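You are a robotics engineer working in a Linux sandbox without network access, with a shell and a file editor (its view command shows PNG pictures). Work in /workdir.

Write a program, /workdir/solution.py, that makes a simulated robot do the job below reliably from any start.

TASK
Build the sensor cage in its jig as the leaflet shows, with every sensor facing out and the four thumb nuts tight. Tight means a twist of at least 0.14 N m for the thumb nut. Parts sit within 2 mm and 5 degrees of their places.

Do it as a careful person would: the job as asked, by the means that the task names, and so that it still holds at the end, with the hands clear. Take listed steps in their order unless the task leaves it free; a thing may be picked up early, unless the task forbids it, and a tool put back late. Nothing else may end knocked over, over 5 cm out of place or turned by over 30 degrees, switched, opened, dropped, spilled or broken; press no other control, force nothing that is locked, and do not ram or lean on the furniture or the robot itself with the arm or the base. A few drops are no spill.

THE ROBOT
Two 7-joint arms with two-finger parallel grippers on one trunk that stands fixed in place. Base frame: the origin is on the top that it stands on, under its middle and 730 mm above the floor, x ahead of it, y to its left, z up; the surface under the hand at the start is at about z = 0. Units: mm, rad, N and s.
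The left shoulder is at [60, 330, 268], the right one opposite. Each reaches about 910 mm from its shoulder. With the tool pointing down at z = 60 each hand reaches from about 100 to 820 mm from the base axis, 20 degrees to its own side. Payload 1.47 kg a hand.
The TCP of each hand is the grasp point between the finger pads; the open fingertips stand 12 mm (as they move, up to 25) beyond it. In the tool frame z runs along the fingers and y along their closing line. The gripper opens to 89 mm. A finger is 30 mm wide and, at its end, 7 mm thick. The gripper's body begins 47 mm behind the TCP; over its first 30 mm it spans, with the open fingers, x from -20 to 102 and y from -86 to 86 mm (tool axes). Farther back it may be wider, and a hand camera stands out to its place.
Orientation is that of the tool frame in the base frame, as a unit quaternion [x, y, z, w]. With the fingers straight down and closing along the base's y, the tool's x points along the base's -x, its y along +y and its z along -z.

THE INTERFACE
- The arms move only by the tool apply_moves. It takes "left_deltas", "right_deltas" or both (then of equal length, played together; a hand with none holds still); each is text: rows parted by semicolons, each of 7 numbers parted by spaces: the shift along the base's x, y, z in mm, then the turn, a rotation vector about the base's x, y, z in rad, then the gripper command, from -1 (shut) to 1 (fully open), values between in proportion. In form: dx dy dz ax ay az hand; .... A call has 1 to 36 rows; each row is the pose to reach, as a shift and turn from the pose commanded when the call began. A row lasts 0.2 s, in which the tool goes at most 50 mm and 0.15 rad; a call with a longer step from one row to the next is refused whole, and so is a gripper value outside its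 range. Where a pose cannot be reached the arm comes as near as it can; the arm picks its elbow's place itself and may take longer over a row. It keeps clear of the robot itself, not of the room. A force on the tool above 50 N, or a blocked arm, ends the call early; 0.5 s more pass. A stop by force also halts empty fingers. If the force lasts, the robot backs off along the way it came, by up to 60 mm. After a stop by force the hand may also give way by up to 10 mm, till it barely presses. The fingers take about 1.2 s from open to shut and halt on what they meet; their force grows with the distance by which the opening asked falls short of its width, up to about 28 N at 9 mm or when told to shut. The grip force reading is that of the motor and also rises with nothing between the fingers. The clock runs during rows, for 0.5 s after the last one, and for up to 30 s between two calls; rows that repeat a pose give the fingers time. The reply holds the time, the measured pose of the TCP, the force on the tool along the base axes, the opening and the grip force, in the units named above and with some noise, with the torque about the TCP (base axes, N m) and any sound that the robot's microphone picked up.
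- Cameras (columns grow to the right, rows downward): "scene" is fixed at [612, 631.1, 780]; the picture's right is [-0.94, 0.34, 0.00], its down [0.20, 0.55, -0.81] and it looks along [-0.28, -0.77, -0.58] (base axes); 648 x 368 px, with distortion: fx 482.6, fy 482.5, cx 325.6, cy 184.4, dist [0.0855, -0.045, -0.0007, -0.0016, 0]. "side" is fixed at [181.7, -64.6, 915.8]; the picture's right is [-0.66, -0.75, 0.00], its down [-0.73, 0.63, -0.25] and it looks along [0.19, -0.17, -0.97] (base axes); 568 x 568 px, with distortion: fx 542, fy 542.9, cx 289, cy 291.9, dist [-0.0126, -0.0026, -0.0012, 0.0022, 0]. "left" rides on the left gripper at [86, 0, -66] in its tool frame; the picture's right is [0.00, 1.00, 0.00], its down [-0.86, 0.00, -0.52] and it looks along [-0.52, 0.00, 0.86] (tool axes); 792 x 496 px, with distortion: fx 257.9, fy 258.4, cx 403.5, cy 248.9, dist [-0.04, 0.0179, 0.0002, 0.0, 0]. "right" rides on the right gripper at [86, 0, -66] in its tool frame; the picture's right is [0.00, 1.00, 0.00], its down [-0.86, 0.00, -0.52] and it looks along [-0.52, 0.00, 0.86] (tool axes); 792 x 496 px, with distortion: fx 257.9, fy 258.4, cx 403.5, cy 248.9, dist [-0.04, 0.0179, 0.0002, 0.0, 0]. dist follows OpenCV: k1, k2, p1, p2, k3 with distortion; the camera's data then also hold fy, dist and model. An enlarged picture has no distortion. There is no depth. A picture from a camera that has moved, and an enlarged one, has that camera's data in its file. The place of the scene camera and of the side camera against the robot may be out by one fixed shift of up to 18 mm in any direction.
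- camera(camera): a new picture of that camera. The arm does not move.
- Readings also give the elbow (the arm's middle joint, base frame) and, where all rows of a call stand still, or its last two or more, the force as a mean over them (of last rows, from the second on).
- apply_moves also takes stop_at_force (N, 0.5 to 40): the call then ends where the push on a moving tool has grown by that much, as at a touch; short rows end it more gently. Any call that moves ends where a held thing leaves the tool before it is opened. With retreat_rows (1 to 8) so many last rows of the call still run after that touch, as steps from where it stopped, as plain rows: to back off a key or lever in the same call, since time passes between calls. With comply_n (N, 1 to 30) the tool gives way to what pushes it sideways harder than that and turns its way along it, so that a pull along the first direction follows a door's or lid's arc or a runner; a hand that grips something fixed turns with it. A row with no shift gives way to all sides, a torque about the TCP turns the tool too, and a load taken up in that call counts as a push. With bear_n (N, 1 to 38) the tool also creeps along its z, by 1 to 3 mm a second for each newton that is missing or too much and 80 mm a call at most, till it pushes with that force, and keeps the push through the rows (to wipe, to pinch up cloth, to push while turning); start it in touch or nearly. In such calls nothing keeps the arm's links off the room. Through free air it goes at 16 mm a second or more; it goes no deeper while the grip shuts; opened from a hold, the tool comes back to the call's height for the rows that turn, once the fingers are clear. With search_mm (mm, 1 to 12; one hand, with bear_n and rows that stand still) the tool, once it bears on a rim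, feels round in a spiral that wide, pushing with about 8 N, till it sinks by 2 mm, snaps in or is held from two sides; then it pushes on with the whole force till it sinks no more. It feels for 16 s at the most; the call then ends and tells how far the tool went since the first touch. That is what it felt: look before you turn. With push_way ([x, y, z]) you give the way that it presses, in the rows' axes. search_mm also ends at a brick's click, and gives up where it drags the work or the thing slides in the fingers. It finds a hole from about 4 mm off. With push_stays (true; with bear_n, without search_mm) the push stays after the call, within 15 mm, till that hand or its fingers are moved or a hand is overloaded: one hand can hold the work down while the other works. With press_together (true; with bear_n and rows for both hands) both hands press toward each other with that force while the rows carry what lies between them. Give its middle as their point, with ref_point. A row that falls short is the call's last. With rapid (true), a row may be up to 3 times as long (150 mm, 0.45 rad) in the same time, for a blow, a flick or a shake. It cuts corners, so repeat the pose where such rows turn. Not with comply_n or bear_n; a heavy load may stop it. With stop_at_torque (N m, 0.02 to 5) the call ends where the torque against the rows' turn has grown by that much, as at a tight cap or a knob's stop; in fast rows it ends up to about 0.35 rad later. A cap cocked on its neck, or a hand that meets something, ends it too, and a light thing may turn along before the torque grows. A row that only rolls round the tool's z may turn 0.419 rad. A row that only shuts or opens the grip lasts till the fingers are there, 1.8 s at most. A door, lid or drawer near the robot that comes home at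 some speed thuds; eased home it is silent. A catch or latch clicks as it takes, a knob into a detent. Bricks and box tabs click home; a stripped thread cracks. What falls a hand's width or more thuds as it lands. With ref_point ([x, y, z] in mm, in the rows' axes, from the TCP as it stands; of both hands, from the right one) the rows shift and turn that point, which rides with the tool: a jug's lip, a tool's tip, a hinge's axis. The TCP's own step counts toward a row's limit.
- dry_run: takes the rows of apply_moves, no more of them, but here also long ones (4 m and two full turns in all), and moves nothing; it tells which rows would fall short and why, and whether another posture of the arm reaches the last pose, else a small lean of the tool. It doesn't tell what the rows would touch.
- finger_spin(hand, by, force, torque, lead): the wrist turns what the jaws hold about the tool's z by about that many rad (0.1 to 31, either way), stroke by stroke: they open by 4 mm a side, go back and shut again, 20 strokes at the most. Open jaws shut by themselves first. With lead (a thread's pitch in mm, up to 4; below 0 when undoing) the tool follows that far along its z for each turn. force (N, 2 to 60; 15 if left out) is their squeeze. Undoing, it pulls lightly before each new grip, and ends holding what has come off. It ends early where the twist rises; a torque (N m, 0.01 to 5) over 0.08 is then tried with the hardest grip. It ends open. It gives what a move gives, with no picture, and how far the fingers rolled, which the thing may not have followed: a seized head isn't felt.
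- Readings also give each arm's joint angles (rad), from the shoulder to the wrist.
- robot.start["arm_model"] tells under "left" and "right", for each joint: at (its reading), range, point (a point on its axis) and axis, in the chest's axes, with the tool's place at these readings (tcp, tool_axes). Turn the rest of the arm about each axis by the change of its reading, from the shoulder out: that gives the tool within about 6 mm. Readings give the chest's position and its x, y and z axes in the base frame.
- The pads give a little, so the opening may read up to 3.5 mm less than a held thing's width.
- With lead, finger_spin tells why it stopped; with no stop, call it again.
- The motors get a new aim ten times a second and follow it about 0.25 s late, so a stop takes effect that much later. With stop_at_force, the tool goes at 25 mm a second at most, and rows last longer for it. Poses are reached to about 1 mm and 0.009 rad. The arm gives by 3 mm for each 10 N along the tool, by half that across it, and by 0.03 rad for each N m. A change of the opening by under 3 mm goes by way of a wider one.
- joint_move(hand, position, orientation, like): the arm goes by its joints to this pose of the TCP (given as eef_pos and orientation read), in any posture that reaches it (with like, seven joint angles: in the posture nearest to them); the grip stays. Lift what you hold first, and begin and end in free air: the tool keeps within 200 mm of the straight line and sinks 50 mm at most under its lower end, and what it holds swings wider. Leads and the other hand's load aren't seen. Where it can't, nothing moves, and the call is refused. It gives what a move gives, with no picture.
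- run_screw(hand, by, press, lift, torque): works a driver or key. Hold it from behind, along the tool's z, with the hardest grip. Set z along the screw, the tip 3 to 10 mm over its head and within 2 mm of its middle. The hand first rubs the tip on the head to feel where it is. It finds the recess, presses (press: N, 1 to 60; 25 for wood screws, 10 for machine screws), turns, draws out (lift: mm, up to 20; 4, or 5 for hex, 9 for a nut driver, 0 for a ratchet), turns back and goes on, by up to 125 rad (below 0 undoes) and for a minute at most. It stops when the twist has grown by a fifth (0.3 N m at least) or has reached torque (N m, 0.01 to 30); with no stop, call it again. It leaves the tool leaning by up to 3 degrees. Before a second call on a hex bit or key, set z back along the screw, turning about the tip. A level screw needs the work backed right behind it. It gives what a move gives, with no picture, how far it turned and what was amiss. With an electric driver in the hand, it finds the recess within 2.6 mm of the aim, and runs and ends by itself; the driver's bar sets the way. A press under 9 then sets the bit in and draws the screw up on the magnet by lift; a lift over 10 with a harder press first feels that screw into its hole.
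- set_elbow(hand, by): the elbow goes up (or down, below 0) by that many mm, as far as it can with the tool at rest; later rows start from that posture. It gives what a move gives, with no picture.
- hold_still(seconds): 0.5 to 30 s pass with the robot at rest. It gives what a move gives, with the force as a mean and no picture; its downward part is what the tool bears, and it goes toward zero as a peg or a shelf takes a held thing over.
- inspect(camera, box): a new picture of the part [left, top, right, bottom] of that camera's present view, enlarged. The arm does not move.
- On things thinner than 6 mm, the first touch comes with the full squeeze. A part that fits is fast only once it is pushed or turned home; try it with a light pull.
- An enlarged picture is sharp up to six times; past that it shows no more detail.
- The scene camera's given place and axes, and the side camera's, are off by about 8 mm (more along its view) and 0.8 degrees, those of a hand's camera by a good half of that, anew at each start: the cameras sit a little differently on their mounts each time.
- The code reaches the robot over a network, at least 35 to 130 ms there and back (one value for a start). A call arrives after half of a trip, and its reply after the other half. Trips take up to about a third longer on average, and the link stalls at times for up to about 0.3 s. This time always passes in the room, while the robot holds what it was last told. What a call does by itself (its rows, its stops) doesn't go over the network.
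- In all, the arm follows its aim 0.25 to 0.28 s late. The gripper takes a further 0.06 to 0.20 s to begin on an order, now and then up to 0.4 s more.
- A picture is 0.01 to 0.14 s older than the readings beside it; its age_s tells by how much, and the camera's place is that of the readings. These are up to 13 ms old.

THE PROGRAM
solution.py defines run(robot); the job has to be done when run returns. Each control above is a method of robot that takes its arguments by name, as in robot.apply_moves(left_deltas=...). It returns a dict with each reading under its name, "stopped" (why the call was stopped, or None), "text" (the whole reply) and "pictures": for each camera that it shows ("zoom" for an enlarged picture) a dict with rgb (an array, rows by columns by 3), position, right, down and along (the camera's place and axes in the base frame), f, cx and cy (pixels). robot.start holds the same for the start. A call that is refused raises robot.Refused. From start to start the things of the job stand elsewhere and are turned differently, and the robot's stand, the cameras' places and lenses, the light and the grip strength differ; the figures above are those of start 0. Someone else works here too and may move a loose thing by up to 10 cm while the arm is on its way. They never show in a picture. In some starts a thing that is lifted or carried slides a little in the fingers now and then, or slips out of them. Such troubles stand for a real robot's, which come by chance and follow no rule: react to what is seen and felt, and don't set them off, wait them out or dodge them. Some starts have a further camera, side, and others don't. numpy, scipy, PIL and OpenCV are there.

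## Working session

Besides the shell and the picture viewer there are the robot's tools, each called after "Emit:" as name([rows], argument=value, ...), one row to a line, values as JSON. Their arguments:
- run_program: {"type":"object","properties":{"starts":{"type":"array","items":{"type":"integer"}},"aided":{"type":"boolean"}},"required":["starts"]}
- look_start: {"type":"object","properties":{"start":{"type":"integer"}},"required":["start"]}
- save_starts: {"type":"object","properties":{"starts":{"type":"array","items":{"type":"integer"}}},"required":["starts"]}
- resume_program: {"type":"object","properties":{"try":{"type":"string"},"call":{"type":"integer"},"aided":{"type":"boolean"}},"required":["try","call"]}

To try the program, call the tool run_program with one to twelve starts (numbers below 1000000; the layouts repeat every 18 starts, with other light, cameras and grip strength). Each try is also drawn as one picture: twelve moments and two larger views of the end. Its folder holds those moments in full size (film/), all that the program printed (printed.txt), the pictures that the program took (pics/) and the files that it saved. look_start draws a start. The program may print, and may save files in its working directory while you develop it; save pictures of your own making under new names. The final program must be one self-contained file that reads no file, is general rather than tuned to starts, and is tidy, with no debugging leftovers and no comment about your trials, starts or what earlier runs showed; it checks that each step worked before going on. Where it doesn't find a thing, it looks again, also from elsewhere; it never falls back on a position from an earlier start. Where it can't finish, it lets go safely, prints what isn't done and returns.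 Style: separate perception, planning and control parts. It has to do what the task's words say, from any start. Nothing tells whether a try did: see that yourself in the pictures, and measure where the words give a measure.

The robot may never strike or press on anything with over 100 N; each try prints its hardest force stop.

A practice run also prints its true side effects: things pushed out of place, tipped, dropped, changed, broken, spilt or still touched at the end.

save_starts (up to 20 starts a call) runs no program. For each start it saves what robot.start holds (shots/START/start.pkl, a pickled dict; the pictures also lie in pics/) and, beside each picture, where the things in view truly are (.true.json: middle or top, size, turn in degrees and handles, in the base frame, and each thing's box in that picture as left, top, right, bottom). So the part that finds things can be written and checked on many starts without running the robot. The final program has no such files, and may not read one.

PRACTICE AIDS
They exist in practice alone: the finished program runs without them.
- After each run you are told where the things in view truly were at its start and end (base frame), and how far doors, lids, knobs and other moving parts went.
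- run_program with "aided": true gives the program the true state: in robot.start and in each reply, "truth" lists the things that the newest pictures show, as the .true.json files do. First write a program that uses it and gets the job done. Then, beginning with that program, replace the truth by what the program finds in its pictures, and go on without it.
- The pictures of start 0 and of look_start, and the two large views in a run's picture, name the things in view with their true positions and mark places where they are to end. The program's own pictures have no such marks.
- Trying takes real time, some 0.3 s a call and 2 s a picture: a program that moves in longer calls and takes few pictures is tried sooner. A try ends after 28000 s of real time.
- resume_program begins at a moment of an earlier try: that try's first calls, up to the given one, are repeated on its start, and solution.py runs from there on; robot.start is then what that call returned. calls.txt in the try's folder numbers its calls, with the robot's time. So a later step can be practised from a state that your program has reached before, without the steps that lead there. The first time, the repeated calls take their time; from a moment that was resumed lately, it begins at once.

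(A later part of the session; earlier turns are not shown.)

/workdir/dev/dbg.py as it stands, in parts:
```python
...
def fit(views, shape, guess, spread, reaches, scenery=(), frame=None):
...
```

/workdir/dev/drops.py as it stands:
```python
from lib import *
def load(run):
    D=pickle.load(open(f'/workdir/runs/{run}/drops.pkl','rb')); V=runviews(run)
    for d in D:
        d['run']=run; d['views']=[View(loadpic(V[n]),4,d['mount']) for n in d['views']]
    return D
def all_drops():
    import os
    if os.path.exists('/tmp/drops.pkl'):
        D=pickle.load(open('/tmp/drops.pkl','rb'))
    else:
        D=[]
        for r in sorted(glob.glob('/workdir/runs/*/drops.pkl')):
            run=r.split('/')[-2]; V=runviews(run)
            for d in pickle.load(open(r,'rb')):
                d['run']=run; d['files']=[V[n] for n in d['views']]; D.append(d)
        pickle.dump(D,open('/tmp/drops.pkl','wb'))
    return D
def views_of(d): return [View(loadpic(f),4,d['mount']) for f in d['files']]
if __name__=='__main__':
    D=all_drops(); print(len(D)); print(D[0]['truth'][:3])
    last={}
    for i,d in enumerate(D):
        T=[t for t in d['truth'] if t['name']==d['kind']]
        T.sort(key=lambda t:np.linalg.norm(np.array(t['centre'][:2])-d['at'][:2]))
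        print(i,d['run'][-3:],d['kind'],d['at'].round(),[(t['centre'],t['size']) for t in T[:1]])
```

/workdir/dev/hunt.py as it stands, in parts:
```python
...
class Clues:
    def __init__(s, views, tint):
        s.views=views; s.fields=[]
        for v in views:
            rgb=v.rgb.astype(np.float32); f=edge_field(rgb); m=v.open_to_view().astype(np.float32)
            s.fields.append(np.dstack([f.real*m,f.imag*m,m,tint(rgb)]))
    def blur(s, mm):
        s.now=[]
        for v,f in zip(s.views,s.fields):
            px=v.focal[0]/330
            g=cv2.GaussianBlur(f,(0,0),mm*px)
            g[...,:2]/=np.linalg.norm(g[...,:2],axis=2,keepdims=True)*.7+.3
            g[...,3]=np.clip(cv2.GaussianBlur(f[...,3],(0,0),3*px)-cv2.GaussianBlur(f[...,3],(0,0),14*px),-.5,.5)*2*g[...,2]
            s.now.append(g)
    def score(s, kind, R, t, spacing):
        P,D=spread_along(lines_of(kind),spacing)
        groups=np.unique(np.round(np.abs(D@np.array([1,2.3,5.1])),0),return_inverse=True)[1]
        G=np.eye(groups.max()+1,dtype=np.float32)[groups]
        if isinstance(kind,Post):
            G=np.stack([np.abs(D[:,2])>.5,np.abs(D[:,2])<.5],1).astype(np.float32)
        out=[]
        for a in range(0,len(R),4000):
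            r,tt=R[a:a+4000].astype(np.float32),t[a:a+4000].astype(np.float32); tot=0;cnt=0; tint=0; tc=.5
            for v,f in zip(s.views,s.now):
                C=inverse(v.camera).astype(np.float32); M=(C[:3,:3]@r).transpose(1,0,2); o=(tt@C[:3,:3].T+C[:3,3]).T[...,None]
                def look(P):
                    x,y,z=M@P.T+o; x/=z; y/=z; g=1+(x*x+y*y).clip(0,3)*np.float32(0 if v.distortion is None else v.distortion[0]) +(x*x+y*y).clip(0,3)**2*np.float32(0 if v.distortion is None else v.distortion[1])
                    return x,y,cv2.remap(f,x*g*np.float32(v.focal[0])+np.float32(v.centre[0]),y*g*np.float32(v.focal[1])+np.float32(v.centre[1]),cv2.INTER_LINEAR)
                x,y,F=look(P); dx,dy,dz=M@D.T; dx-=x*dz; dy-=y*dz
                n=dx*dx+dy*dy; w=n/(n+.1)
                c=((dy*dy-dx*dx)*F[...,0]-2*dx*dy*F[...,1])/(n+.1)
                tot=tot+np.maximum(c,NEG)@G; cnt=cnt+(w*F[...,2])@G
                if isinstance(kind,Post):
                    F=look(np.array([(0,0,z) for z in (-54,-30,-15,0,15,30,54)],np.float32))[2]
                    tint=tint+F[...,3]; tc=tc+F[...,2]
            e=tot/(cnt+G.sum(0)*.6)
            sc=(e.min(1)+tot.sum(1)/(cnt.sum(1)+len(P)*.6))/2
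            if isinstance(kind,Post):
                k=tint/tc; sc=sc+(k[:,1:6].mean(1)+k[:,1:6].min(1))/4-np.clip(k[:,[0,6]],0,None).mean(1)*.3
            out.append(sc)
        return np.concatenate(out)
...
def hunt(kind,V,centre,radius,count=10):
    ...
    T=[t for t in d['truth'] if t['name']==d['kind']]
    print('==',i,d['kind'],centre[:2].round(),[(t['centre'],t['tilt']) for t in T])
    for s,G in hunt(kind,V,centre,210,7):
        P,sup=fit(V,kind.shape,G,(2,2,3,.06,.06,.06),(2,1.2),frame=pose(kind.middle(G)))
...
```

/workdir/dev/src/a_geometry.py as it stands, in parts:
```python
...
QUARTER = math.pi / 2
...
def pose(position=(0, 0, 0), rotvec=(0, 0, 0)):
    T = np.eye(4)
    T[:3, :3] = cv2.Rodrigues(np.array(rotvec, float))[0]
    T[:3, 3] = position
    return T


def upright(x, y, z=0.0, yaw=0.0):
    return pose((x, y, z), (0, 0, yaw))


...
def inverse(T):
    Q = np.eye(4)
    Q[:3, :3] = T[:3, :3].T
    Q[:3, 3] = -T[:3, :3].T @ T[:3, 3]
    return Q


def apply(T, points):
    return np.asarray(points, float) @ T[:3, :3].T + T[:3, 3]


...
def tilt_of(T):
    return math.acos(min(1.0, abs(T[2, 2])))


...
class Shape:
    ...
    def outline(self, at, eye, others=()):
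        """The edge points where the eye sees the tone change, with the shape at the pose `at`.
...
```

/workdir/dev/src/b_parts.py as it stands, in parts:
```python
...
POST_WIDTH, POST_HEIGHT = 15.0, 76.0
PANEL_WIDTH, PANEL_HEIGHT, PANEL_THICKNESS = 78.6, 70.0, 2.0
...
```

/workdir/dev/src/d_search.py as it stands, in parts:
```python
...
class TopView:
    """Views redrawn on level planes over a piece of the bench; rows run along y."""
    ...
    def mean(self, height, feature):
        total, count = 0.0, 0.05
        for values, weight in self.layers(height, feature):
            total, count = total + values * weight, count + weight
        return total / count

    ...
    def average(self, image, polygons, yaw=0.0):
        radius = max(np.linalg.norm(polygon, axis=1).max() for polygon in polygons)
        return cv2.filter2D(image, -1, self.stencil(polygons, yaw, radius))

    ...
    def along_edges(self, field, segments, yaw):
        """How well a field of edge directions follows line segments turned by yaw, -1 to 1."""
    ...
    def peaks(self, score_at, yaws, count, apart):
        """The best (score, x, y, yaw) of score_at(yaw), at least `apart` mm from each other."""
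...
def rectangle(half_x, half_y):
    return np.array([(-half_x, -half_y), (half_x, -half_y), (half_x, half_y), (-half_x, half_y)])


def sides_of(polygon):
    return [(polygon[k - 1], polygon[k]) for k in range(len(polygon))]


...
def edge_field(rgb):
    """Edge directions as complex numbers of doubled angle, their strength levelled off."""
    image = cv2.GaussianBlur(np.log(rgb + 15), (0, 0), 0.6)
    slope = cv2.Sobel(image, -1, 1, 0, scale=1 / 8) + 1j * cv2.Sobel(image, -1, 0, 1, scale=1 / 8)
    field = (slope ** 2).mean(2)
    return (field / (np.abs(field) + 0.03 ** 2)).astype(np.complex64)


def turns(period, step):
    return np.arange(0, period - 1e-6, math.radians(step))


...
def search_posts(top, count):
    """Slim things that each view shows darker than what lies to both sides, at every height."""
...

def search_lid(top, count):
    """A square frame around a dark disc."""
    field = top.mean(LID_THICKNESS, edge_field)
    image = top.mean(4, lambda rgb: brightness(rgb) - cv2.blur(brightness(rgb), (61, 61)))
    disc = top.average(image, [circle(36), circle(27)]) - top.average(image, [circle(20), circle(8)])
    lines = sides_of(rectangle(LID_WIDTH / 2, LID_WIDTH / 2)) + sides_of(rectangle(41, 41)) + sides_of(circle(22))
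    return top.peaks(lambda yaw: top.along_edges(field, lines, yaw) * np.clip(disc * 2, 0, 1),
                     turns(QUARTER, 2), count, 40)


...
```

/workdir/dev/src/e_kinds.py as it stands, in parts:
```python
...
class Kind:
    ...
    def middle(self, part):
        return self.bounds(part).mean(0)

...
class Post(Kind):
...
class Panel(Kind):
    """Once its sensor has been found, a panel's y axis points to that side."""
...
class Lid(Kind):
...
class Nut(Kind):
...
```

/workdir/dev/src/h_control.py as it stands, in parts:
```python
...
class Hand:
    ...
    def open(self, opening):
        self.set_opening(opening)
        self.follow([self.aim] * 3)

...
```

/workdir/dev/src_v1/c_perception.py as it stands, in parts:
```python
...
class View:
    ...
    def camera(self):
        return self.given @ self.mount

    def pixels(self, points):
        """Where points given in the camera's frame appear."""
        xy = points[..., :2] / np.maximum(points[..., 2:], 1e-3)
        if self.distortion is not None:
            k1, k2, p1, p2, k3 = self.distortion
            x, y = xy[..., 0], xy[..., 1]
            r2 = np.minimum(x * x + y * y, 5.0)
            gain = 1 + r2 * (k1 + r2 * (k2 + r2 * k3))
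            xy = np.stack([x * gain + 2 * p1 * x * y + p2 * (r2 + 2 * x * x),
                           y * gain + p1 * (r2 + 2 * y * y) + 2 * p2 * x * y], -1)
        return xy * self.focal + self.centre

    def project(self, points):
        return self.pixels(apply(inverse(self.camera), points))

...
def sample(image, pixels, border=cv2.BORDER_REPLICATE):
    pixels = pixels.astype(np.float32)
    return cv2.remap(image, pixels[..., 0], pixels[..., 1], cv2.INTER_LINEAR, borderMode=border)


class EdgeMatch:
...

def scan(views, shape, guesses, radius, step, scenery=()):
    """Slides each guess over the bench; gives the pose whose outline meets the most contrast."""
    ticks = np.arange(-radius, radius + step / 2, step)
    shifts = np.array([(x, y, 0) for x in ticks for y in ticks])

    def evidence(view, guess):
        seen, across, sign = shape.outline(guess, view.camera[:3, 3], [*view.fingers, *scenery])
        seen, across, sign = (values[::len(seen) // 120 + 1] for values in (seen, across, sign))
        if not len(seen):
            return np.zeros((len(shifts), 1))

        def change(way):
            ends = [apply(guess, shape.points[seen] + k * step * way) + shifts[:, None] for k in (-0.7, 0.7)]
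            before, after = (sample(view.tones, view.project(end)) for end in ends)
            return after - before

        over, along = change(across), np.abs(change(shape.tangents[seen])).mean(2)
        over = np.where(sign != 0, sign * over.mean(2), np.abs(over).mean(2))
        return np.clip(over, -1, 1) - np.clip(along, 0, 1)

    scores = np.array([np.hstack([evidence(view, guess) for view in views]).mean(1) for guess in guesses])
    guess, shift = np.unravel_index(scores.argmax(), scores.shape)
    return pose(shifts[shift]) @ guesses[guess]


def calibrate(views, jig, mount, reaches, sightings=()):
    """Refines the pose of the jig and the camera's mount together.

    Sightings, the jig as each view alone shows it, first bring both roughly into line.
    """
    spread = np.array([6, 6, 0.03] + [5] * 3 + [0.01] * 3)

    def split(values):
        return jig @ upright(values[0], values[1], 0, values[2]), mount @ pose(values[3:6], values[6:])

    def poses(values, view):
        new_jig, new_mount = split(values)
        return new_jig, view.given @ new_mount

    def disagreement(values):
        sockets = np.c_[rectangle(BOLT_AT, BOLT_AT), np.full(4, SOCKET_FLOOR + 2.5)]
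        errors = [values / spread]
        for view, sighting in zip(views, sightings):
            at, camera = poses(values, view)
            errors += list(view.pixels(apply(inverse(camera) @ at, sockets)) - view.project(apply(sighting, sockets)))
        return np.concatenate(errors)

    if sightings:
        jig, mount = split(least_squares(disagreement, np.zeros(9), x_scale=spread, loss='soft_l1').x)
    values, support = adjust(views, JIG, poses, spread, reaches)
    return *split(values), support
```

```bash
cd /workdir/dev; python - <<'E'
s=open('hunt.py').read()
s=s.replace('''f=edge_field(rgb); m=''','''f=thin_edges(rgb); m=''')
s=s.replace('''            g[...,:2]/=np.linalg.norm(g[...,:2],axis=2,keepdims=True)*.7+.3
''','''            g[...,:2]=(g[...,:2]-SUB*cv2.GaussianBlur(f[...,:2],(0,0),3*mm*px))*mm*px*2.5
            g[...,:2]/=np.maximum(np.linalg.norm(g[...,:2],axis=2,keepdims=True),1)
''')
s=s.replace("e=tot/(cnt+G.sum(0)*.6)","e=tot/(cnt+G.sum(0)*PRIOR)").replace("len(P)*.6))/2","len(P)*PRIOR))/2")
s=s.replace("NEG=-.3",'''import os
NEG=float(os.environ.get('NEG',-.3)); SUB=float(os.environ.get('SUB',.8)); PRIOR=float(os.environ.get('PRIOR',2)); LEVEL=float(os.environ.get('LEVEL',.02))
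def thin_edges(rgb):
    image = cv2.GaussianBlur(np.log(rgb + 15), (0, 0), 0.6)
    slope = cv2.Sobel(image, -1, 1, 0, scale=1 / 8) + 1j * cv2.Sobel(image, -1, 0, 1, scale=1 / 8)
    field = (slope ** 2).mean(2); size=np.abs(field); way=np.sqrt(field/(size+1e-12))
    cells=np.dstack(np.meshgrid(np.arange(rgb.shape[1]),np.arange(rgb.shape[0]))); step=np.dstack([way.real,way.imag])
    crest=(size>=sample(size,cells+step))&(size>=sample(size,cells-step))
    return (crest*field/(size+LEVEL**2)).astype(np.complex64)
''')
a=s.index("    for s,G in hunt(")
s=s[:a]+'''    C=hunt(kind,V,centre,210,20); res=[]
    for n,(s,G) in enumerate(C):
        P,sup=fit(V,kind.shape,G,(2,2,3,.06,.06,.2 if isinstance(kind,Post) else .06),(3,2,1.2),frame=G@pose(kind.middle(np.eye(4))))
        res.append((n,s,sup,G,P))
    used=set()
    for t in T:
        e=[np.linalg.norm(kind.middle(r[4])-t['centre'])+abs(math.degrees(tilt_of(r[4]))-min(t['tilt'],180-t['tilt']))/3 if not isinstance(kind,Panel) else np.linalg.norm(kind.middle(r[4])-t['centre'])+abs(math.degrees(math.asin(abs(r[4][2,1])))-min(t['tilt'],180-t['tilt']))/3 for r in res]; n=int(np.argmin(e)); r=res[n]
        used|={k for k in range(len(e)) if e[k]<6}
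        print(f"   tilt {t['tilt']:3d} dist {np.linalg.norm(t['centre'][:2]-centre[:2]):3.0f} rank {n:2d} score {r[1]:.2f} sup {r[2]:.2f} err {np.linalg.norm(kind.middle(r[3])-t['centre']):.1f} {e[n]:.1f}",'*'*int(e[n]<6 and r[2]>.5))
    F=[r for r in res if r[0] not in used]
    print(f'   false: score {max(r[1] for r in F):.2f} sup {max(r[2] for r in F):.2f}',kind.middle(max(F,key=lambda r:r[2])[4]).round(),f'{time.time()-t0:.0f}s',flush=True)
'''
s=s.replace("    print('==',i,d['kind'],centre[:2].round(),[(t['centre'],t['tilt']) for t in T])","    print('==',i,d['kind'],end='')")
open('hunt.py','w').write(s)
E
export OMP_NUM_THREADS=1 OPENBLAS_NUM_THREADS=1; python hunt.py 4 5 12 21 > /tmp/h1 & python hunt.py 6 38 39 19 > /tmp/h2; wait; cat /tmp/h1 /tmp/h2
```

```text
== 4 sensor panel   coarse 12s fine 5s
   tilt   2 dist  55 rank 17 score 0.08 sup 0.17 err 69.1 73.6 
   tilt   4 dist  70 rank  8 score 0.08 sup 0.20 err 62.1 66.4 
   tilt   2 dist  98 rank  6 score 0.09 sup 0.22 err 59.9 65.2 
   tilt  18 dist  70 rank  8 score 0.08 sup 0.20 err 49.0 51.6 
   false: score 0.09 sup 0.36 [ 594. -278.   28.] 24s
== 5 sensor panel   coarse 13s fine 4s
   tilt   2 dist  49 rank  8 score 0.08 sup 0.37 err 9.9 13.6 
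   tilt   4 dist  67 rank  8 score 0.08 sup 0.37 err 27.1 29.9 
   tilt  25 dist  70 rank  8 score 0.08 sup 0.37 err 43.5 49.1 
   tilt  26 dist  73 rank  8 score 0.08 sup 0.37 err 46.0 51.3 
   false: score 0.10 sup 0.37 [ 592. -275.   31.] 23s
== 12 sensor panel   coarse 13s fine 7s
   tilt   0 dist 100 rank  0 score 0.11 sup 0.59 err 2.9 3.9 *
   tilt   2 dist  73 rank  4 score 0.10 sup 0.45 err 6.9 6.8 
   tilt   4 dist  57 rank  4 score 0.10 sup 0.45 err 32.7 33.4 
   tilt  13 dist  11 rank 15 score 0.09 sup 0.61 err 2.9 2.3 *
   false: score 0.11 sup 0.45 [ 349. -313.   45.] 30s
== 21 sensor panel   coarse 13s fine 6s
   tilt   2 dist  86 rank  0 score 0.17 sup 0.81 err 114.9 143.1 
   tilt  90 dist 195 rank  0 score 0.17 sup 0.81 err 2.2 3.2 *
   tilt   2 dist  92 rank 18 score 0.12 sup 0.17 err 138.7 150.8 
   tilt   2 dist 112 rank 18 score 0.12 sup 0.17 err 103.3 115.4 
   false: score 0.16 sup 0.42 [ 539. -153.   32.] 26s
== 6 corner post   coarse 4s fine 5s
   tilt   0 dist 123 rank  0 score 0.43 sup 0.29 err 7.7 6.9 
   tilt   0 dist  77 rank  2 score 0.42 sup 0.37 err 5.0 7.2 
   tilt  90 dist  89 rank  5 score 0.32 sup 0.38 err 11.8 11.2 
   tilt   0 dist  78 rank  3 score 0.41 sup 0.33 err 6.4 5.9 
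   false: score 0.43 sup 0.38 [345.  -3.   9.] 23s
== 38 corner post   coarse 5s fine 5s
   tilt   0 dist 124 rank  9 score 0.39 sup 0.24 err 8.9 12.3 
   tilt   0 dist  76 rank 12 score 0.37 sup 0.30 err 6.6 9.2 
   tilt  83 dist  37 rank 11 score 0.38 sup 0.80 err 4.7 1.0 *
   tilt   0 dist  92 rank  0 score 0.48 sup 0.78 err 0.9 1.1 *
   false: score 0.45 sup 0.35 [ 416. -202.   45.] 24s
== 39 corner post   coarse 5s fine 5s
   tilt   0 dist   1 rank 15 score 0.32 sup 0.20 err 16.6 30.4 
   tilt   0 dist  54 rank  4 score 0.42 sup 0.45 err 3.7 3.1 
   tilt  83 dist  36 rank 16 score 0.31 sup 0.28 err 5.8 7.3 
   tilt   0 dist  86 rank  0 score 0.49 sup 0.74 err 1.7 1.4 *
   false: score 0.45 sup 0.30 [ 431. -255.    7.] 28s
== 19 slip ring panel   coarse 4s fine 7s
   tilt   4 dist  41 rank  0 score 0.18 sup 0.87 err 2.3 1.2 *
   false: score 0.08 sup 0.42 [ 250. -278.   21.] 33s
```

```bash
cd /workdir/dev; python - <<'E'
p='src/c_perception.py'; s=open(p).read()
a=s.index("def scan("); b=s.index("def calibrate(")
s=s[:a]+'''def scan(views, shape, guess, spread, scenery=()):
    """(score, pose) of the outline that meets the most contrast, within `spread` of the guess.

    Poses are tried at random, at first all over and then ever closer round the best ones.
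    """
    middle = shape.points.mean(0)
    lever = np.r_[np.ones(3), np.sqrt((np.cross(np.eye(3)[:, None], shape.points - middle) ** 2).sum(2).mean(1))]
    outlines = []
    for view in views:
        seen, across, sign = shape.outline(guess, view.camera[:3, 3], [*view.fingers, *scenery])
        pixels = view.project(apply(guess, shape.points[seen]))
        inside = np.flatnonzero(((pixels > 0) & (pixels < view.size)).all(1))
        chosen = inside[::len(inside) * len(views) // 300 + 1]
        if len(chosen):
            ways = np.stack([across[chosen], shape.tangents[seen[chosen]]])
            outlines.append((view, shape.points[seen[chosen]] - middle, ways, sign[chosen]))

    def evidence(trials, step):
        total, count = np.zeros(len(trials)), 20
        turned = Rotation.from_rotvec(trials[:, 3:]).as_matrix()
        for view, points, ways, sign in outlines:
            frame = inverse(view.camera) @ guess @ pose(middle)
            probes = (points + np.multiply.outer((-step, step), ways)).reshape(-1, 3).astype(np.float32)
            local = probes @ (frame[:3, :3] @ turned).astype(np.float32).transpose(0, 2, 1)
            local += apply(frame, trials[:, None, :3])
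            before, after = np.split(sample(view.tones, view.pixels(local)), 2, axis=1)
            over, along = np.split(after - before, 2, axis=1)
            third = np.full(3, 1 / 3, np.float32)
            over = np.where(sign != 0, sign * (over @ third), np.abs(over) @ third)
            total += (np.clip(over, -1, 1) - np.clip(np.abs(along) @ third, 0, 1)).sum(1)
            count += len(points)
        return total / count

    random, spread = np.random.default_rng(0), np.asarray(spread, float)
    trials = random.uniform(-1, 1, (int(min(3000, 60 + 2 * np.prod(1 + spread * lever / 1.6))), 6)) * spread
    for step, keep in ((1.6, 40), (1.4, 30), (1.2, 20), (1.0, 12), (0.8, 8), (0.7, 6)):
        best = trials[np.argsort(-evidence(trials, step))[:keep]]
        near = np.repeat(best, 8, 0) + random.normal(size=(8 * len(best), 6)) * np.minimum(spread / 2, (step - 0.4) / lever)
        trials = np.vstack([best, near])
    scores = evidence(trials, step)
    values = trials[scores.argmax()]
    return float(scores.max()), guess @ pose(middle + values[:3], values[3:]) @ pose(-middle)


'''+s[b:]
s=s.replace("        return xy * self.focal + self.centre","        return xy * self.focal.astype(xy.dtype) + self.centre.astype(xy.dtype)")
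open(p,'w').write(s)
p='src/d_search.py'; s=open(p).read()
s=s.replace('''def search_lid(''','''def search_lying_posts(top, height, count):
    """Bars along their x axis that have straight sides and are darker than what lies round them."""
    image, field = top.mean(height, brightness), top.mean(height, edge_field)
    long, wide = POST_HEIGHT / 2, POST_WIDTH / 2

    def score_at(yaw):
        inside = np.max([top.average(image, [rectangle(long / 2, wide - 2) + (x, 0)], yaw) for x in (-long / 2, long / 2)], 0)
        sides = [top.average(image, [rectangle(long, 2) + (0, y)], yaw) for y in (-wide - 4, wide + 4)]
        ends = [top.average(image, [rectangle(3, wide) + (x, 0)], yaw) for x in (-long - 7, long + 7)]
        contrast = np.clip(np.array([np.min(sides, 0), np.mean(sides, 0), np.mean(ends, 0)]) - inside, -0.3, 0.4).mean(0)
        return np.clip(contrast * 2.5, 0, 1) * top.along_edges(field, sides_of(rectangle(long, wide)), yaw)

    return top.peaks(score_at, turns(math.pi, 5), count, 12)


def search_flat_panels(top, height, count):
    """A frame with a cross in it."""
    field = top.mean(height, edge_field)
    outer, inner = rectangle(PANEL_WIDTH / 2, PANEL_HEIGHT / 2), rectangle(31.3, 27.5)
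    sides = sides_of(outer) + sides_of(inner)
    cross = [np.array(side) * mirror for mirror in itertools.product((-1, 1), repeat=2)
             for side in ([(14.7, 8.5), (31.3, 24.6)], [(11.5, 12), (27, 27.5)])]

    def score_at(yaw):
        scores = [top.along_edges(field, lines, yaw) for lines in (sides[::2], sides[1::2], cross)]
        return (np.min(scores, 0) + np.mean(scores, 0)) / 2

    return top.peaks(score_at, turns(math.pi, 4), count, 15)


def search_lid(''')
open(p,'w').write(s)
E
cat > hunt.py <<'E'
from drops import *
KINDS={k.name:k for k in (Post(),Panel(),Lid(),Nut())}
def guesses(kind,top):
    if isinstance(kind,Post):
        G=[(s,upright(x,y,h-5,yaw)@pose(rotvec=(0,QUARTER,0))@pose(-38*Z),(7,4,7,.08,.25,.15)) for h in (15,25) for s,x,y,yaw in search_lying_posts(top,h,4)]
        return G+[(s,upright(x,y,4,yaw),(6,6,5,.03,.03,.3)) for s,x,y,_ in search_posts(top,5) for yaw in turns(QUARTER,30)]
    if isinstance(kind,Panel):
        return [(s,upright(x,y,h,yaw)@pose(rotvec=(QUARTER,0,0))@pose(-35*Z),(3,7,3,.25,.05,.25)) for h in (5,18) for s,x,y,yaw in search_flat_panels(top,h,3)]
    return [(s,upright(x,y,6,yaw),(4,4,8,.2,.2,.04)) for s,x,y,yaw in search_lid(top,2)]
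if __name__=='__main__':
  D=all_drops()
  for i in map(int,sys.argv[1:]):
    d=D[i]; kind=KINDS[d['kind']]; V=views_of(d); t0=time.time()
    centre=np.mean([v.tool[:3,3] for v in V],0)
    T=[t for t in d['truth'] if t['name']==d['kind']]
    top=TopView(V,centre[:2]-250,centre[:2]+250,2.0); G=guesses(kind,top)
    print('==',i,d['kind'],[(t['centre'],t['tilt']) for t in T],f'{time.time()-t0:.0f}s')
    for s,g,spread in G:
        sc,S=scan(V,kind.shape,g,spread)
        P,sup=fit(V,kind.shape,S,(2,2,3,.06,.06,.1),(2,1.2),frame=S@pose(kind.middle(np.eye(4))))
        e=[min(np.linalg.norm(kind.middle(Q)-t['centre']) for t in T) for Q in (g,S,P)]
        print(f'   {s:.2f} scan {sc:.2f} sup {sup:.2f}',kind.middle(P).round(),f'tilt {math.degrees(tilt_of(P)):.0f} err',np.round(e,1),'*'*int(e[2]<3.5))
    print(f'   {time.time()-t0:.0f}s',flush=True)
E
export OMP_NUM_THREADS=1 OPENBLAS_NUM_THREADS=1; python hunt.py 21 6 43 > /tmp/h1 & python hunt.py 39 19 > /tmp/h2; wait; cat /tmp/h1 /tmp/h2
```

```text
== 21 sensor panel [([318.0, -312.0, 41.0], 2), ([293.0, -418.0, 3.0], 90), ([390.0, -315.0, 41.0], 2), ([426.0, -315.0, 41.0], 2)] 6s
   0.50 scan 0.47 sup 0.82 [ 292. -418.    5.] tilt 88 err [2.  1.8 2.4] *
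   0.33 scan 0.23 sup 0.38 [ 260. -282.    3.] tilt 90 err [73.7 75.4 75.6] 
   0.22 scan 0.21 sup 0.35 [ 275. -278.   11.] tilt 88 err [64.2 62.9 62.4] 
   0.36 scan 0.37 sup 0.81 [ 293. -417.    6.] tilt 88 err [18.3  7.8  3.1] *
   0.30 scan 0.25 sup 0.36 [ 268. -278.   11.] tilt 88 err [62.8 66.8 67.9] 
   0.21 scan 0.16 sup 0.24 [396.  13.  12.] tilt 73 err [321.7 328.8 329.6] 
   14s
== 6 corner post [([307.0, 33.0, 46.0], 0), ([311.0, -14.0, 46.0], 0), ([341.0, 4.0, 16.0], 90), ([363.0, -10.0, 46.0], 0)] 9s
   0.50 scan 0.39 sup 0.65 [341.   3.  15.] tilt 89 err [6.6 1.9 1.6] *
   0.34 scan 0.10 sup 0.10 [ 127. -334.    0.] tilt 83 err [368.7 372.4 371.6] 
   0.29 scan 0.24 sup 0.30 [414. 169.   8.] tilt 86 err [170.6 178.7 177.4] 
   0.26 scan 0.24 sup 0.25 [271. 169.   8.] tilt 78 err [138.8 145.5 145.9] 
   0.39 scan 0.37 sup 0.65 [341.   3.  15.] tilt 89 err [5.7 2.3 1.7] *
   0.26 scan 0.06 sup 0.10 [ 142. -331.   17.] tilt 77 err [363.1 361.1 360.3] 
   0.20 scan 0.10 sup 0.19 [284. 157.  21.] tilt 82 err [119.5 126.4 128.3] 
   0.20 scan 0.01 sup 0.23 [309.   7.  11.] tilt 76 err [30.5 31.4 32.2] 
   0.88 scan 0.61 sup 0.69 [307.  34.  44.] tilt 1 err [5.2 1.6 1.7] *
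   0.88 scan 0.53 sup 0.67 [307.  34.  44.] tilt 0 err [5.2 1.8 1.9] *
   0.88 scan 0.56 sup 0.64 [308.  34.  45.] tilt 1 err [5.2 0.9 1.7] *
   0.62 scan 0.54 sup 0.64 [312. -14.  44.] tilt 1 err [4.2 1.1 2.3] *
   0.62 scan 0.49 sup 0.66 [312. -14.  44.] tilt 1 err [4.2 0.6 2.2] *
   0.62 scan 0.42 sup 0.65 [312. -14.  44.] tilt 1 err [4.2 1.8 2.4] *
   0.56 scan 0.46 sup 0.66 [363. -10.  45.] tilt 0 err [4.9 1.2 1.1] *
   0.56 scan 0.42 sup 0.65 [363. -10.  44.] tilt 0 err [4.9 2.  1.5] *
   0.56 scan 0.41 sup 0.62 [364. -11.  44.] tilt 0 err [4.9 2.2 1.8] *
   0.19 scan -0.02 sup 0.11 [266. 165.  42.] tilt 6 err [128.4 137.7 138.5] 
   0.19 scan -0.00 sup 0.11 [267. 164.  48.] tilt 5 err [128.4 136.7 136.6] 
   0.19 scan -0.04 sup 0.12 [267. 162.  44.] tilt 5 err [128.4 134.9 135.1] 
   0.18 scan 0.04 sup 0.11 [387. -38.  46.] tilt 3 err [34.8 36.5 36.4] 
   0.18 scan 0.06 sup 0.16 [379. -39.  38.] tilt 5 err [34.8 34.6 34.2] 
   0.18 scan 0.07 sup 0.14 [375. -34.  42.] tilt 7 err [34.8 28.  27.3] 
   44s
== 43 slip ring panel [([223.0, -206.0, 23.0], 7)] 1s
   0.60 scan 0.50 sup 0.78 [ 222. -206.   23.] tilt 6 err [0.5 1.3 0.7] *
   0.10 scan 0.31 sup 0.38 [ 335. -149.   30.] tilt 1 err [125.5 125.1 125.3] 
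   6s
== 39 corner post [([393.0, -242.0, 38.0], 0), ([414.0, -194.0, 46.0], 0), ([428.0, -241.0, 12.0], 83), ([466.0, -199.0, 46.0], 0)] 9s
   0.48 scan 0.08 sup 0.19 [632. -17.   9.] tilt 89 err [247.8 249.5 249.1] 
   0.44 scan 0.11 sup 0.30 [ 323. -397.    5.] tilt 88 err [173.5 172.2 173.4] 
   0.43 scan 0.27 sup 0.44 [ 580. -469.   21.] tilt 87 err [274.2 274.  274.1] 
   0.39 scan 0.11 sup 0.20 [629. -18.   2.] tilt 90 err [241.6 246.6 247.4] 
   0.41 scan 0.09 sup 0.20 [633. -20.  23.] tilt 81 err [238.  245.2 245.5] 
   0.39 scan 0.23 sup 0.43 [ 579. -465.   20.] tilt 88 err [261.6 269.2 270.3] 
   0.37 scan 0.11 sup 0.23 [644. -24.  13.] tilt 89 err [246.3 250.8 251.5] 
   0.37 scan 0.16 sup 0.50 [ 601. -349.   18.] tilt 68 err [197.4 203.4 203.8] 
   0.71 scan 0.56 sup 0.75 [ 415. -194.   45.] tilt 0 err [4.7 1.1 1.5] *
   0.71 scan 0.48 sup 0.75 [ 415. -194.   45.] tilt 0 err [4.7 2.9 1.4] *
   0.71 scan 0.50 sup 0.74 [ 415. -194.   44.] tilt 0 err [4.7 2.3 1.7] *
   0.67 scan 0.50 sup 0.75 [ 466. -200.   45.] tilt 0 err [4.5 1.3 1.4] *
   0.67 scan 0.38 sup 0.76 [ 466. -200.   45.] tilt 1 err [4.5 1.2 1.5] *
   0.67 scan 0.50 sup 0.76 [ 466. -200.   45.] tilt 1 err [4.5 1.3 1.5] *
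   0.44 scan 0.39 sup 0.67 [ 393. -242.   37.] tilt 0 err [5.3 1.6 0.9] *
   0.44 scan 0.32 sup 0.67 [ 393. -242.   37.] tilt 0 err [5.3 1.6 0.9] *
   0.44 scan 0.36 sup 0.66 [ 393. -242.   37.] tilt 0 err [5.3 0.8 0.9] *
   0.36 scan 0.14 sup 0.23 [ 449. -222.   39.] tilt 2 err [34.1 29.8 29.7] 
   0.36 scan 0.10 sup 0.26 [ 435. -220.   38.] tilt 1 err [34.1 33.9 34.1] 
   0.36 scan 0.10 sup 0.30 [ 439. -224.   44.] tilt 4 err [34.1 36.7 36.8] 
   0.30 scan 0.10 sup 0.28 [ 414. -269.   38.] tilt 3 err [34.  33.6 34. ] 
   0.30 scan 0.07 sup 0.28 [ 410. -270.   45.] tilt 6 err [34.  33.4 33.2] 
   0.30 scan 0.10 sup 0.28 [ 409. -266.   41.] tilt 7 err [34.  29.1 29.3] 
   44s
== 19 slip ring panel [([263.0, -280.0, 23.0], 4)] 1s
   0.64 scan 0.54 sup 0.87 [ 263. -280.   22.] tilt 4 err [2.2 0.9 1.2] *
   0.09 scan 0.08 sup 0.12 [ 43. -20.  27.] tilt 16 err [337.1 340.7 340.8] 
   5s
```

```bash
cd /workdir/dev; for r in ../runs/016*; do grep -A1 "FIT.*advance>examine" $r/log.txt | grep -v "^--" | sed -E 's/ +/ /g; s/advance>examine//; s/moved.*sup/sup/' | awk '/SENSOR/{printf " S %s",$2; next} /FIT/{printf "\n%s",$0}' | cut -c1-130; done | grep -v nut; grep -h SENSOR ../runs/01[67]*/log.txt | awk '{printf "%s ",$2}'; echo; grep -h "in_hand.*moved" ../runs/01[3-7]*/log.txt | sed -E 's/ +/ /g; s/\[ /[/g' | python3 -c "
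import sys,re,numpy as np
for l in sys.stdin:
    m=re.search(r'moved \[(.*?)\] \[(.*?)\] sup (.*)',l); a=np.array(m[1].split(),float); r=np.array(m[2].split(),float)
    if abs(a).max()>1.5 or abs(r).max()>1.5 or float(m[3])<.5: print(l.split()[2:4],a,r,m[3])"
```

```text
 FIT 6 post  [56, 58] [ 329.18 -256.1 9.78] yaw -0.4 up [-0.07 -0.01] sup 0.74
 FIT 12 post  [83, 85] [ 332.57 -336.11 12.93] yaw 29.5 up [-0.08 -0.17] sup 0.31
 FIT 18 post  [110, 112] [ 241.91 -255.74 9.71] yaw 0.7 up [-0.24 0. ] sup 0.80
 FIT 24 post  [137, 139] [ 241.65 -343.99 9.81] yaw -0.3 up [-0.19 -0.04] sup 0.78
 FIT 30 panel  [165, 167] [ 287.34 -258. 14.85] yaw 0.4 up [-0.1 1.98] sup 0.63 S 0.262
 FIT 36 panel  [192, 194] [ 330.02 -299.71 15.2 ] yaw -89.7 up [-0.06 -0.12] sup 0.78 S 0.191
 FIT 42 panel  [219, 221] [ 287.35 -343.12 14.99] yaw 179.6 up [-0.05 -0.65] sup 0.52 S 0.085
 FIT 48 panel  [255, 257] [ 241.2 -300.58 15.16] yaw 90.5 up [0.04 0.12] sup 0.83 S 0.232
 FIT 54 lid  [280, 282] [ 286.21 -299.6 85.35] yaw 90.1 up [-0.11 -0.02] sup 0.72

 FIT 6 post  [56, 58] [ 280.88 -305.26 9.54] yaw -0.1 up [-0.15 0.02] sup 0.80
 FIT 12 post  [83, 85] [ 282.62 -382.96 10.11] yaw 42.3 up [-0.05 -0.01] sup 0.29
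 FIT 18 post  [110, 112] [ 192.68 -305.19 9.83] yaw 0.3 up [-0.01 0.12] sup 0.78
 FIT 24 post  [137, 139] [ 192.92 -393.2 9.72] yaw 0.4 up [-0.09 0.02] sup 0.77
 FIT 30 panel  [164, 166] [ 280.73 -348.94 15.5 ] yaw -90.3 up [ 0.26 -0.11] sup 0.68 S 0.196
 FIT 36 panel  [191, 193] [ 237.09 -304.3 15. ] yaw -0.0 up [ 0.02 -0.2 ] sup 0.67 S 0.262
 FIT 42 panel  [219, 221] [ 236.61 -393.3 15.15] yaw 179.7 up [0.07 0.01] sup 0.79 S 0.129
 FIT 68 lid  [414, 416] [ 237.39 -349.58 85.66] yaw 179.9 up [-0.02 -0.08] sup 0.69

 FIT 6 post  [56, 58] [ 378.86 -105.49 9.56] yaw 0.3 up [-0.08 0.09] sup 0.81
 FIT 12 post  [83, 85] [ 291.86 -106.01 9.75] yaw 0.4 up [0.05 0.03] sup 0.66
 FIT 18 post  [110, 112] [ 383. -190.88 11.23] yaw 45.4 up [-0. 0.] sup 0.29
 FIT 24 post  [137, 139] [ 290.86 -197.26 10.23] yaw 52.7 up [0.12 0.02] sup 0.37
 FIT 30 panel  [164, 166] [ 378.35 -150.24 15.33] yaw -89.9 up [ 0.18 -0.13] sup 0.73 S 0.152
 FIT 36 panel  [191, 193] [ 290.61 -150.29 15.05] yaw 89.9 up [ 0.31 -0.11] sup 0.66 S 0.186
 FIT 42 panel  [218, 220] [ 334.78 -103.62 14.84] yaw 0.2 up [-0.02 -1.89] sup 0.50 S 0.213
 FIT 48 panel  [245, 247] [ 335.92 -193.33 15.46] yaw -179.7 up [ 0.04 -0.14] sup 0.69 S 0.085
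 FIT 54 lid  [272, 274] [ 335.82 -150.17 85.17] yaw 90.0 up [ 0.09 -0.11] sup 0.57
0.19 0.262 0.171 0.191 0.174 0.085 0.211 0.232 0.209 0.196 0.201 0.262 0.192 0.129 0.231 -0.001 0.16 -0.006 0.01 -0.003 0.091 0.0 0.01 -0.001 0.021 0.001 0.01 -0.003 -0.076 0.001 0.01 0.176 0.152 0.181 0.186 0.164 0.213 0.155 0.085 0.194 0.194 0.131 0.164 0.164 0.177 0.175 0.27 0.274 0.276 0.266 0.175 0.172 
['post', 'pick>in_hand'] [-1.87 -0.15  0.92] [ 0.3  -1.14 -0.04] 0.65
['post', 'pick>in_hand'] [-2.17  0.08  0.67] [ 0.1  -1.2  -0.03] 0.56
['panel', 'pick>in_hand'] [2.06 0.41 0.45] [-0.2   1.03  0.12] 0.57
['lid', 'pick>in_hand'] [-0.58  0.41 -0.85] [-0.28 -0.44 -0.  ] 0.44
['post', 'pick>in_hand'] [-2.24  0.23 -0.95] [ 0.15 -1.23  0.08] 0.61
['panel', 'pick>in_hand'] [ 0.3   0.62 -0.2 ] [-0.19  0.11  0.29] 0.48
['panel', 'pick>in_hand'] [ 0.66  0.64 -0.13] [-0.21  0.31  0.3 ] 0.49
['panel', 'pick>in_hand'] [ 0.52  0.58 -0.17] [-0.17  0.24  0.28] 0.43
['post', 'pick>in_hand'] [-2.09  0.01  0.23] [ 0.17 -0.7   0.02] 0.64
['post', 'pick>in_hand'] [-2.66  0.45  0.92] [-0.26 -1.04  0.03] 0.60
['post', 'pick>in_hand'] [-1.74  0.33  1.82] [-0.1   0.51 -0.  ] 0.91
['post', 'place>in_hand'] [-1.52  0.4   1.42] [-0.17  0.36  0.03] 0.94
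['lid', 'pick>in_hand'] [-0.97 -0.17 -0.71] [ 0.19 -0.09 -0.05] 0.43
['post', 'pick>in_hand'] [-1.99 -0.25  0.06] [ 0.24 -1.11 -0.  ] 0.64
['post', 'pick>in_hand'] [-2.81 -0.09  0.61] [ 0.32 -1.37  0.  ] 0.79
['post', 'pick>in_hand'] [-1.57 -0.1   1.2 ] [0.3  0.05 0.03] 0.95
['post', 'place>in_hand'] [-1.59 -0.05  1.19] [0.25 0.09 0.02] 0.95
['post', 'pick>in_hand'] [-2.9  -0.2   0.18] [ 0.23 -1.55 -0.02] 0.83
['post', 'pick>in_hand'] [-3.04  0.13  0.72] [-0.11 -1.31  0.01] 0.83
['post', 'pick>in_hand'] [-1.38 -0.12  1.69] [0.38 0.7  0.06] 0.95
['panel', 'pick>in_hand'] [-0.27  0.57 -0.36] [-0.19 -0.15  0.19] 0.49
['post', 'place>in_hand'] [-1.03  0.08  1.54] [-0.1   0.52  0.  ] 0.93
['post', 'pick>in_hand'] [-2.84  0.43  0.83] [-0.13 -1.43  0.05] 0.57
['post', 'pick>in_hand'] [-1.82 -0.22  1.36] [ 0.51 -0.63  0.07] 0.67
['post', 'place>in_hand'] [-2.34 -0.18 -0.14] [ 0.48 -0.82  0.07] 0.68
['post', 'pick>in_hand'] [-1.19  0.29  1.6 ] [ 0.02  0.28 -0.01] 0.90
['post', 'place>in_hand'] [-1.28  0.35  1.63] [-0.03  0.26  0.01] 0.91
['post', 'place>in_hand'] [-1.07  0.44  2.91] [-0.07  0.01  0.03] 0.90
['post', 'pick>in_hand'] [ 1.53 -0.32  0.08] [0.29 1.23 0.02] 0.65
['panel', 'pick>in_hand'] [ 1.84 -0.03  0.41] [0.   0.96 0.01] 0.42
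['panel', 'pick>in_hand'] [1.48 0.07 0.22] [-0.02  0.77  0.05] 0.45
['panel', 'pick>in_hand'] [1.83 0.15 0.32] [-0.06  0.92  0.08] 0.49
['panel', 'pick>in_hand'] [1.63 0.43 0.29] [-0.23  0.83  0.12] 0.65
['post', 'pick>in_hand'] [-3.66  0.54  1.21] [-0.16 -2.15  0.05] 0.61
['post', 'place>in_hand'] [-1.19  0.45  1.71] [-0.08  0.33  0.05] 0.91
['panel', 'pick>in_hand'] [2.14 0.83 0.19] [-0.43  1.18  0.2 ] 0.85
['panel', 'pick>in_hand'] [-0.84 -1.19 -0.14] [ 0.51 -0.4  -0.34] 0.44
['post', 'advance>pick>in_hand'] [-1.96 -0.34  0.74] [ 0.22  0.24 -0.02] 0.93
['post', 'advance>pick>in_hand'] [-1.87 -0.36 -0.28] [ 0.3  -0.85  0.  ] 0.70
['post', 'advance>pick>in_hand'] [-1.33 -0.32  1.64] [ 0.22  0.46 -0.03] 0.95
['panel', 'advance>pick>in_hand'] [ 1.7  -0.01  0.02] [-0.05  0.92 -0.06] 0.80
['lid', 'pick>in_hand'] [-0.43 -0.    2.67] [ 0.06 -0.77 -0.02] 0.29
['lid', 'pick>in_hand'] [-1.55  0.03  1.35] [-0.04  0.51  0.09] 0.22
['post', 'pick>in_hand'] [-1.82  0.19  1.03] [ 0.03 -0.04  0.08] 0.89
```

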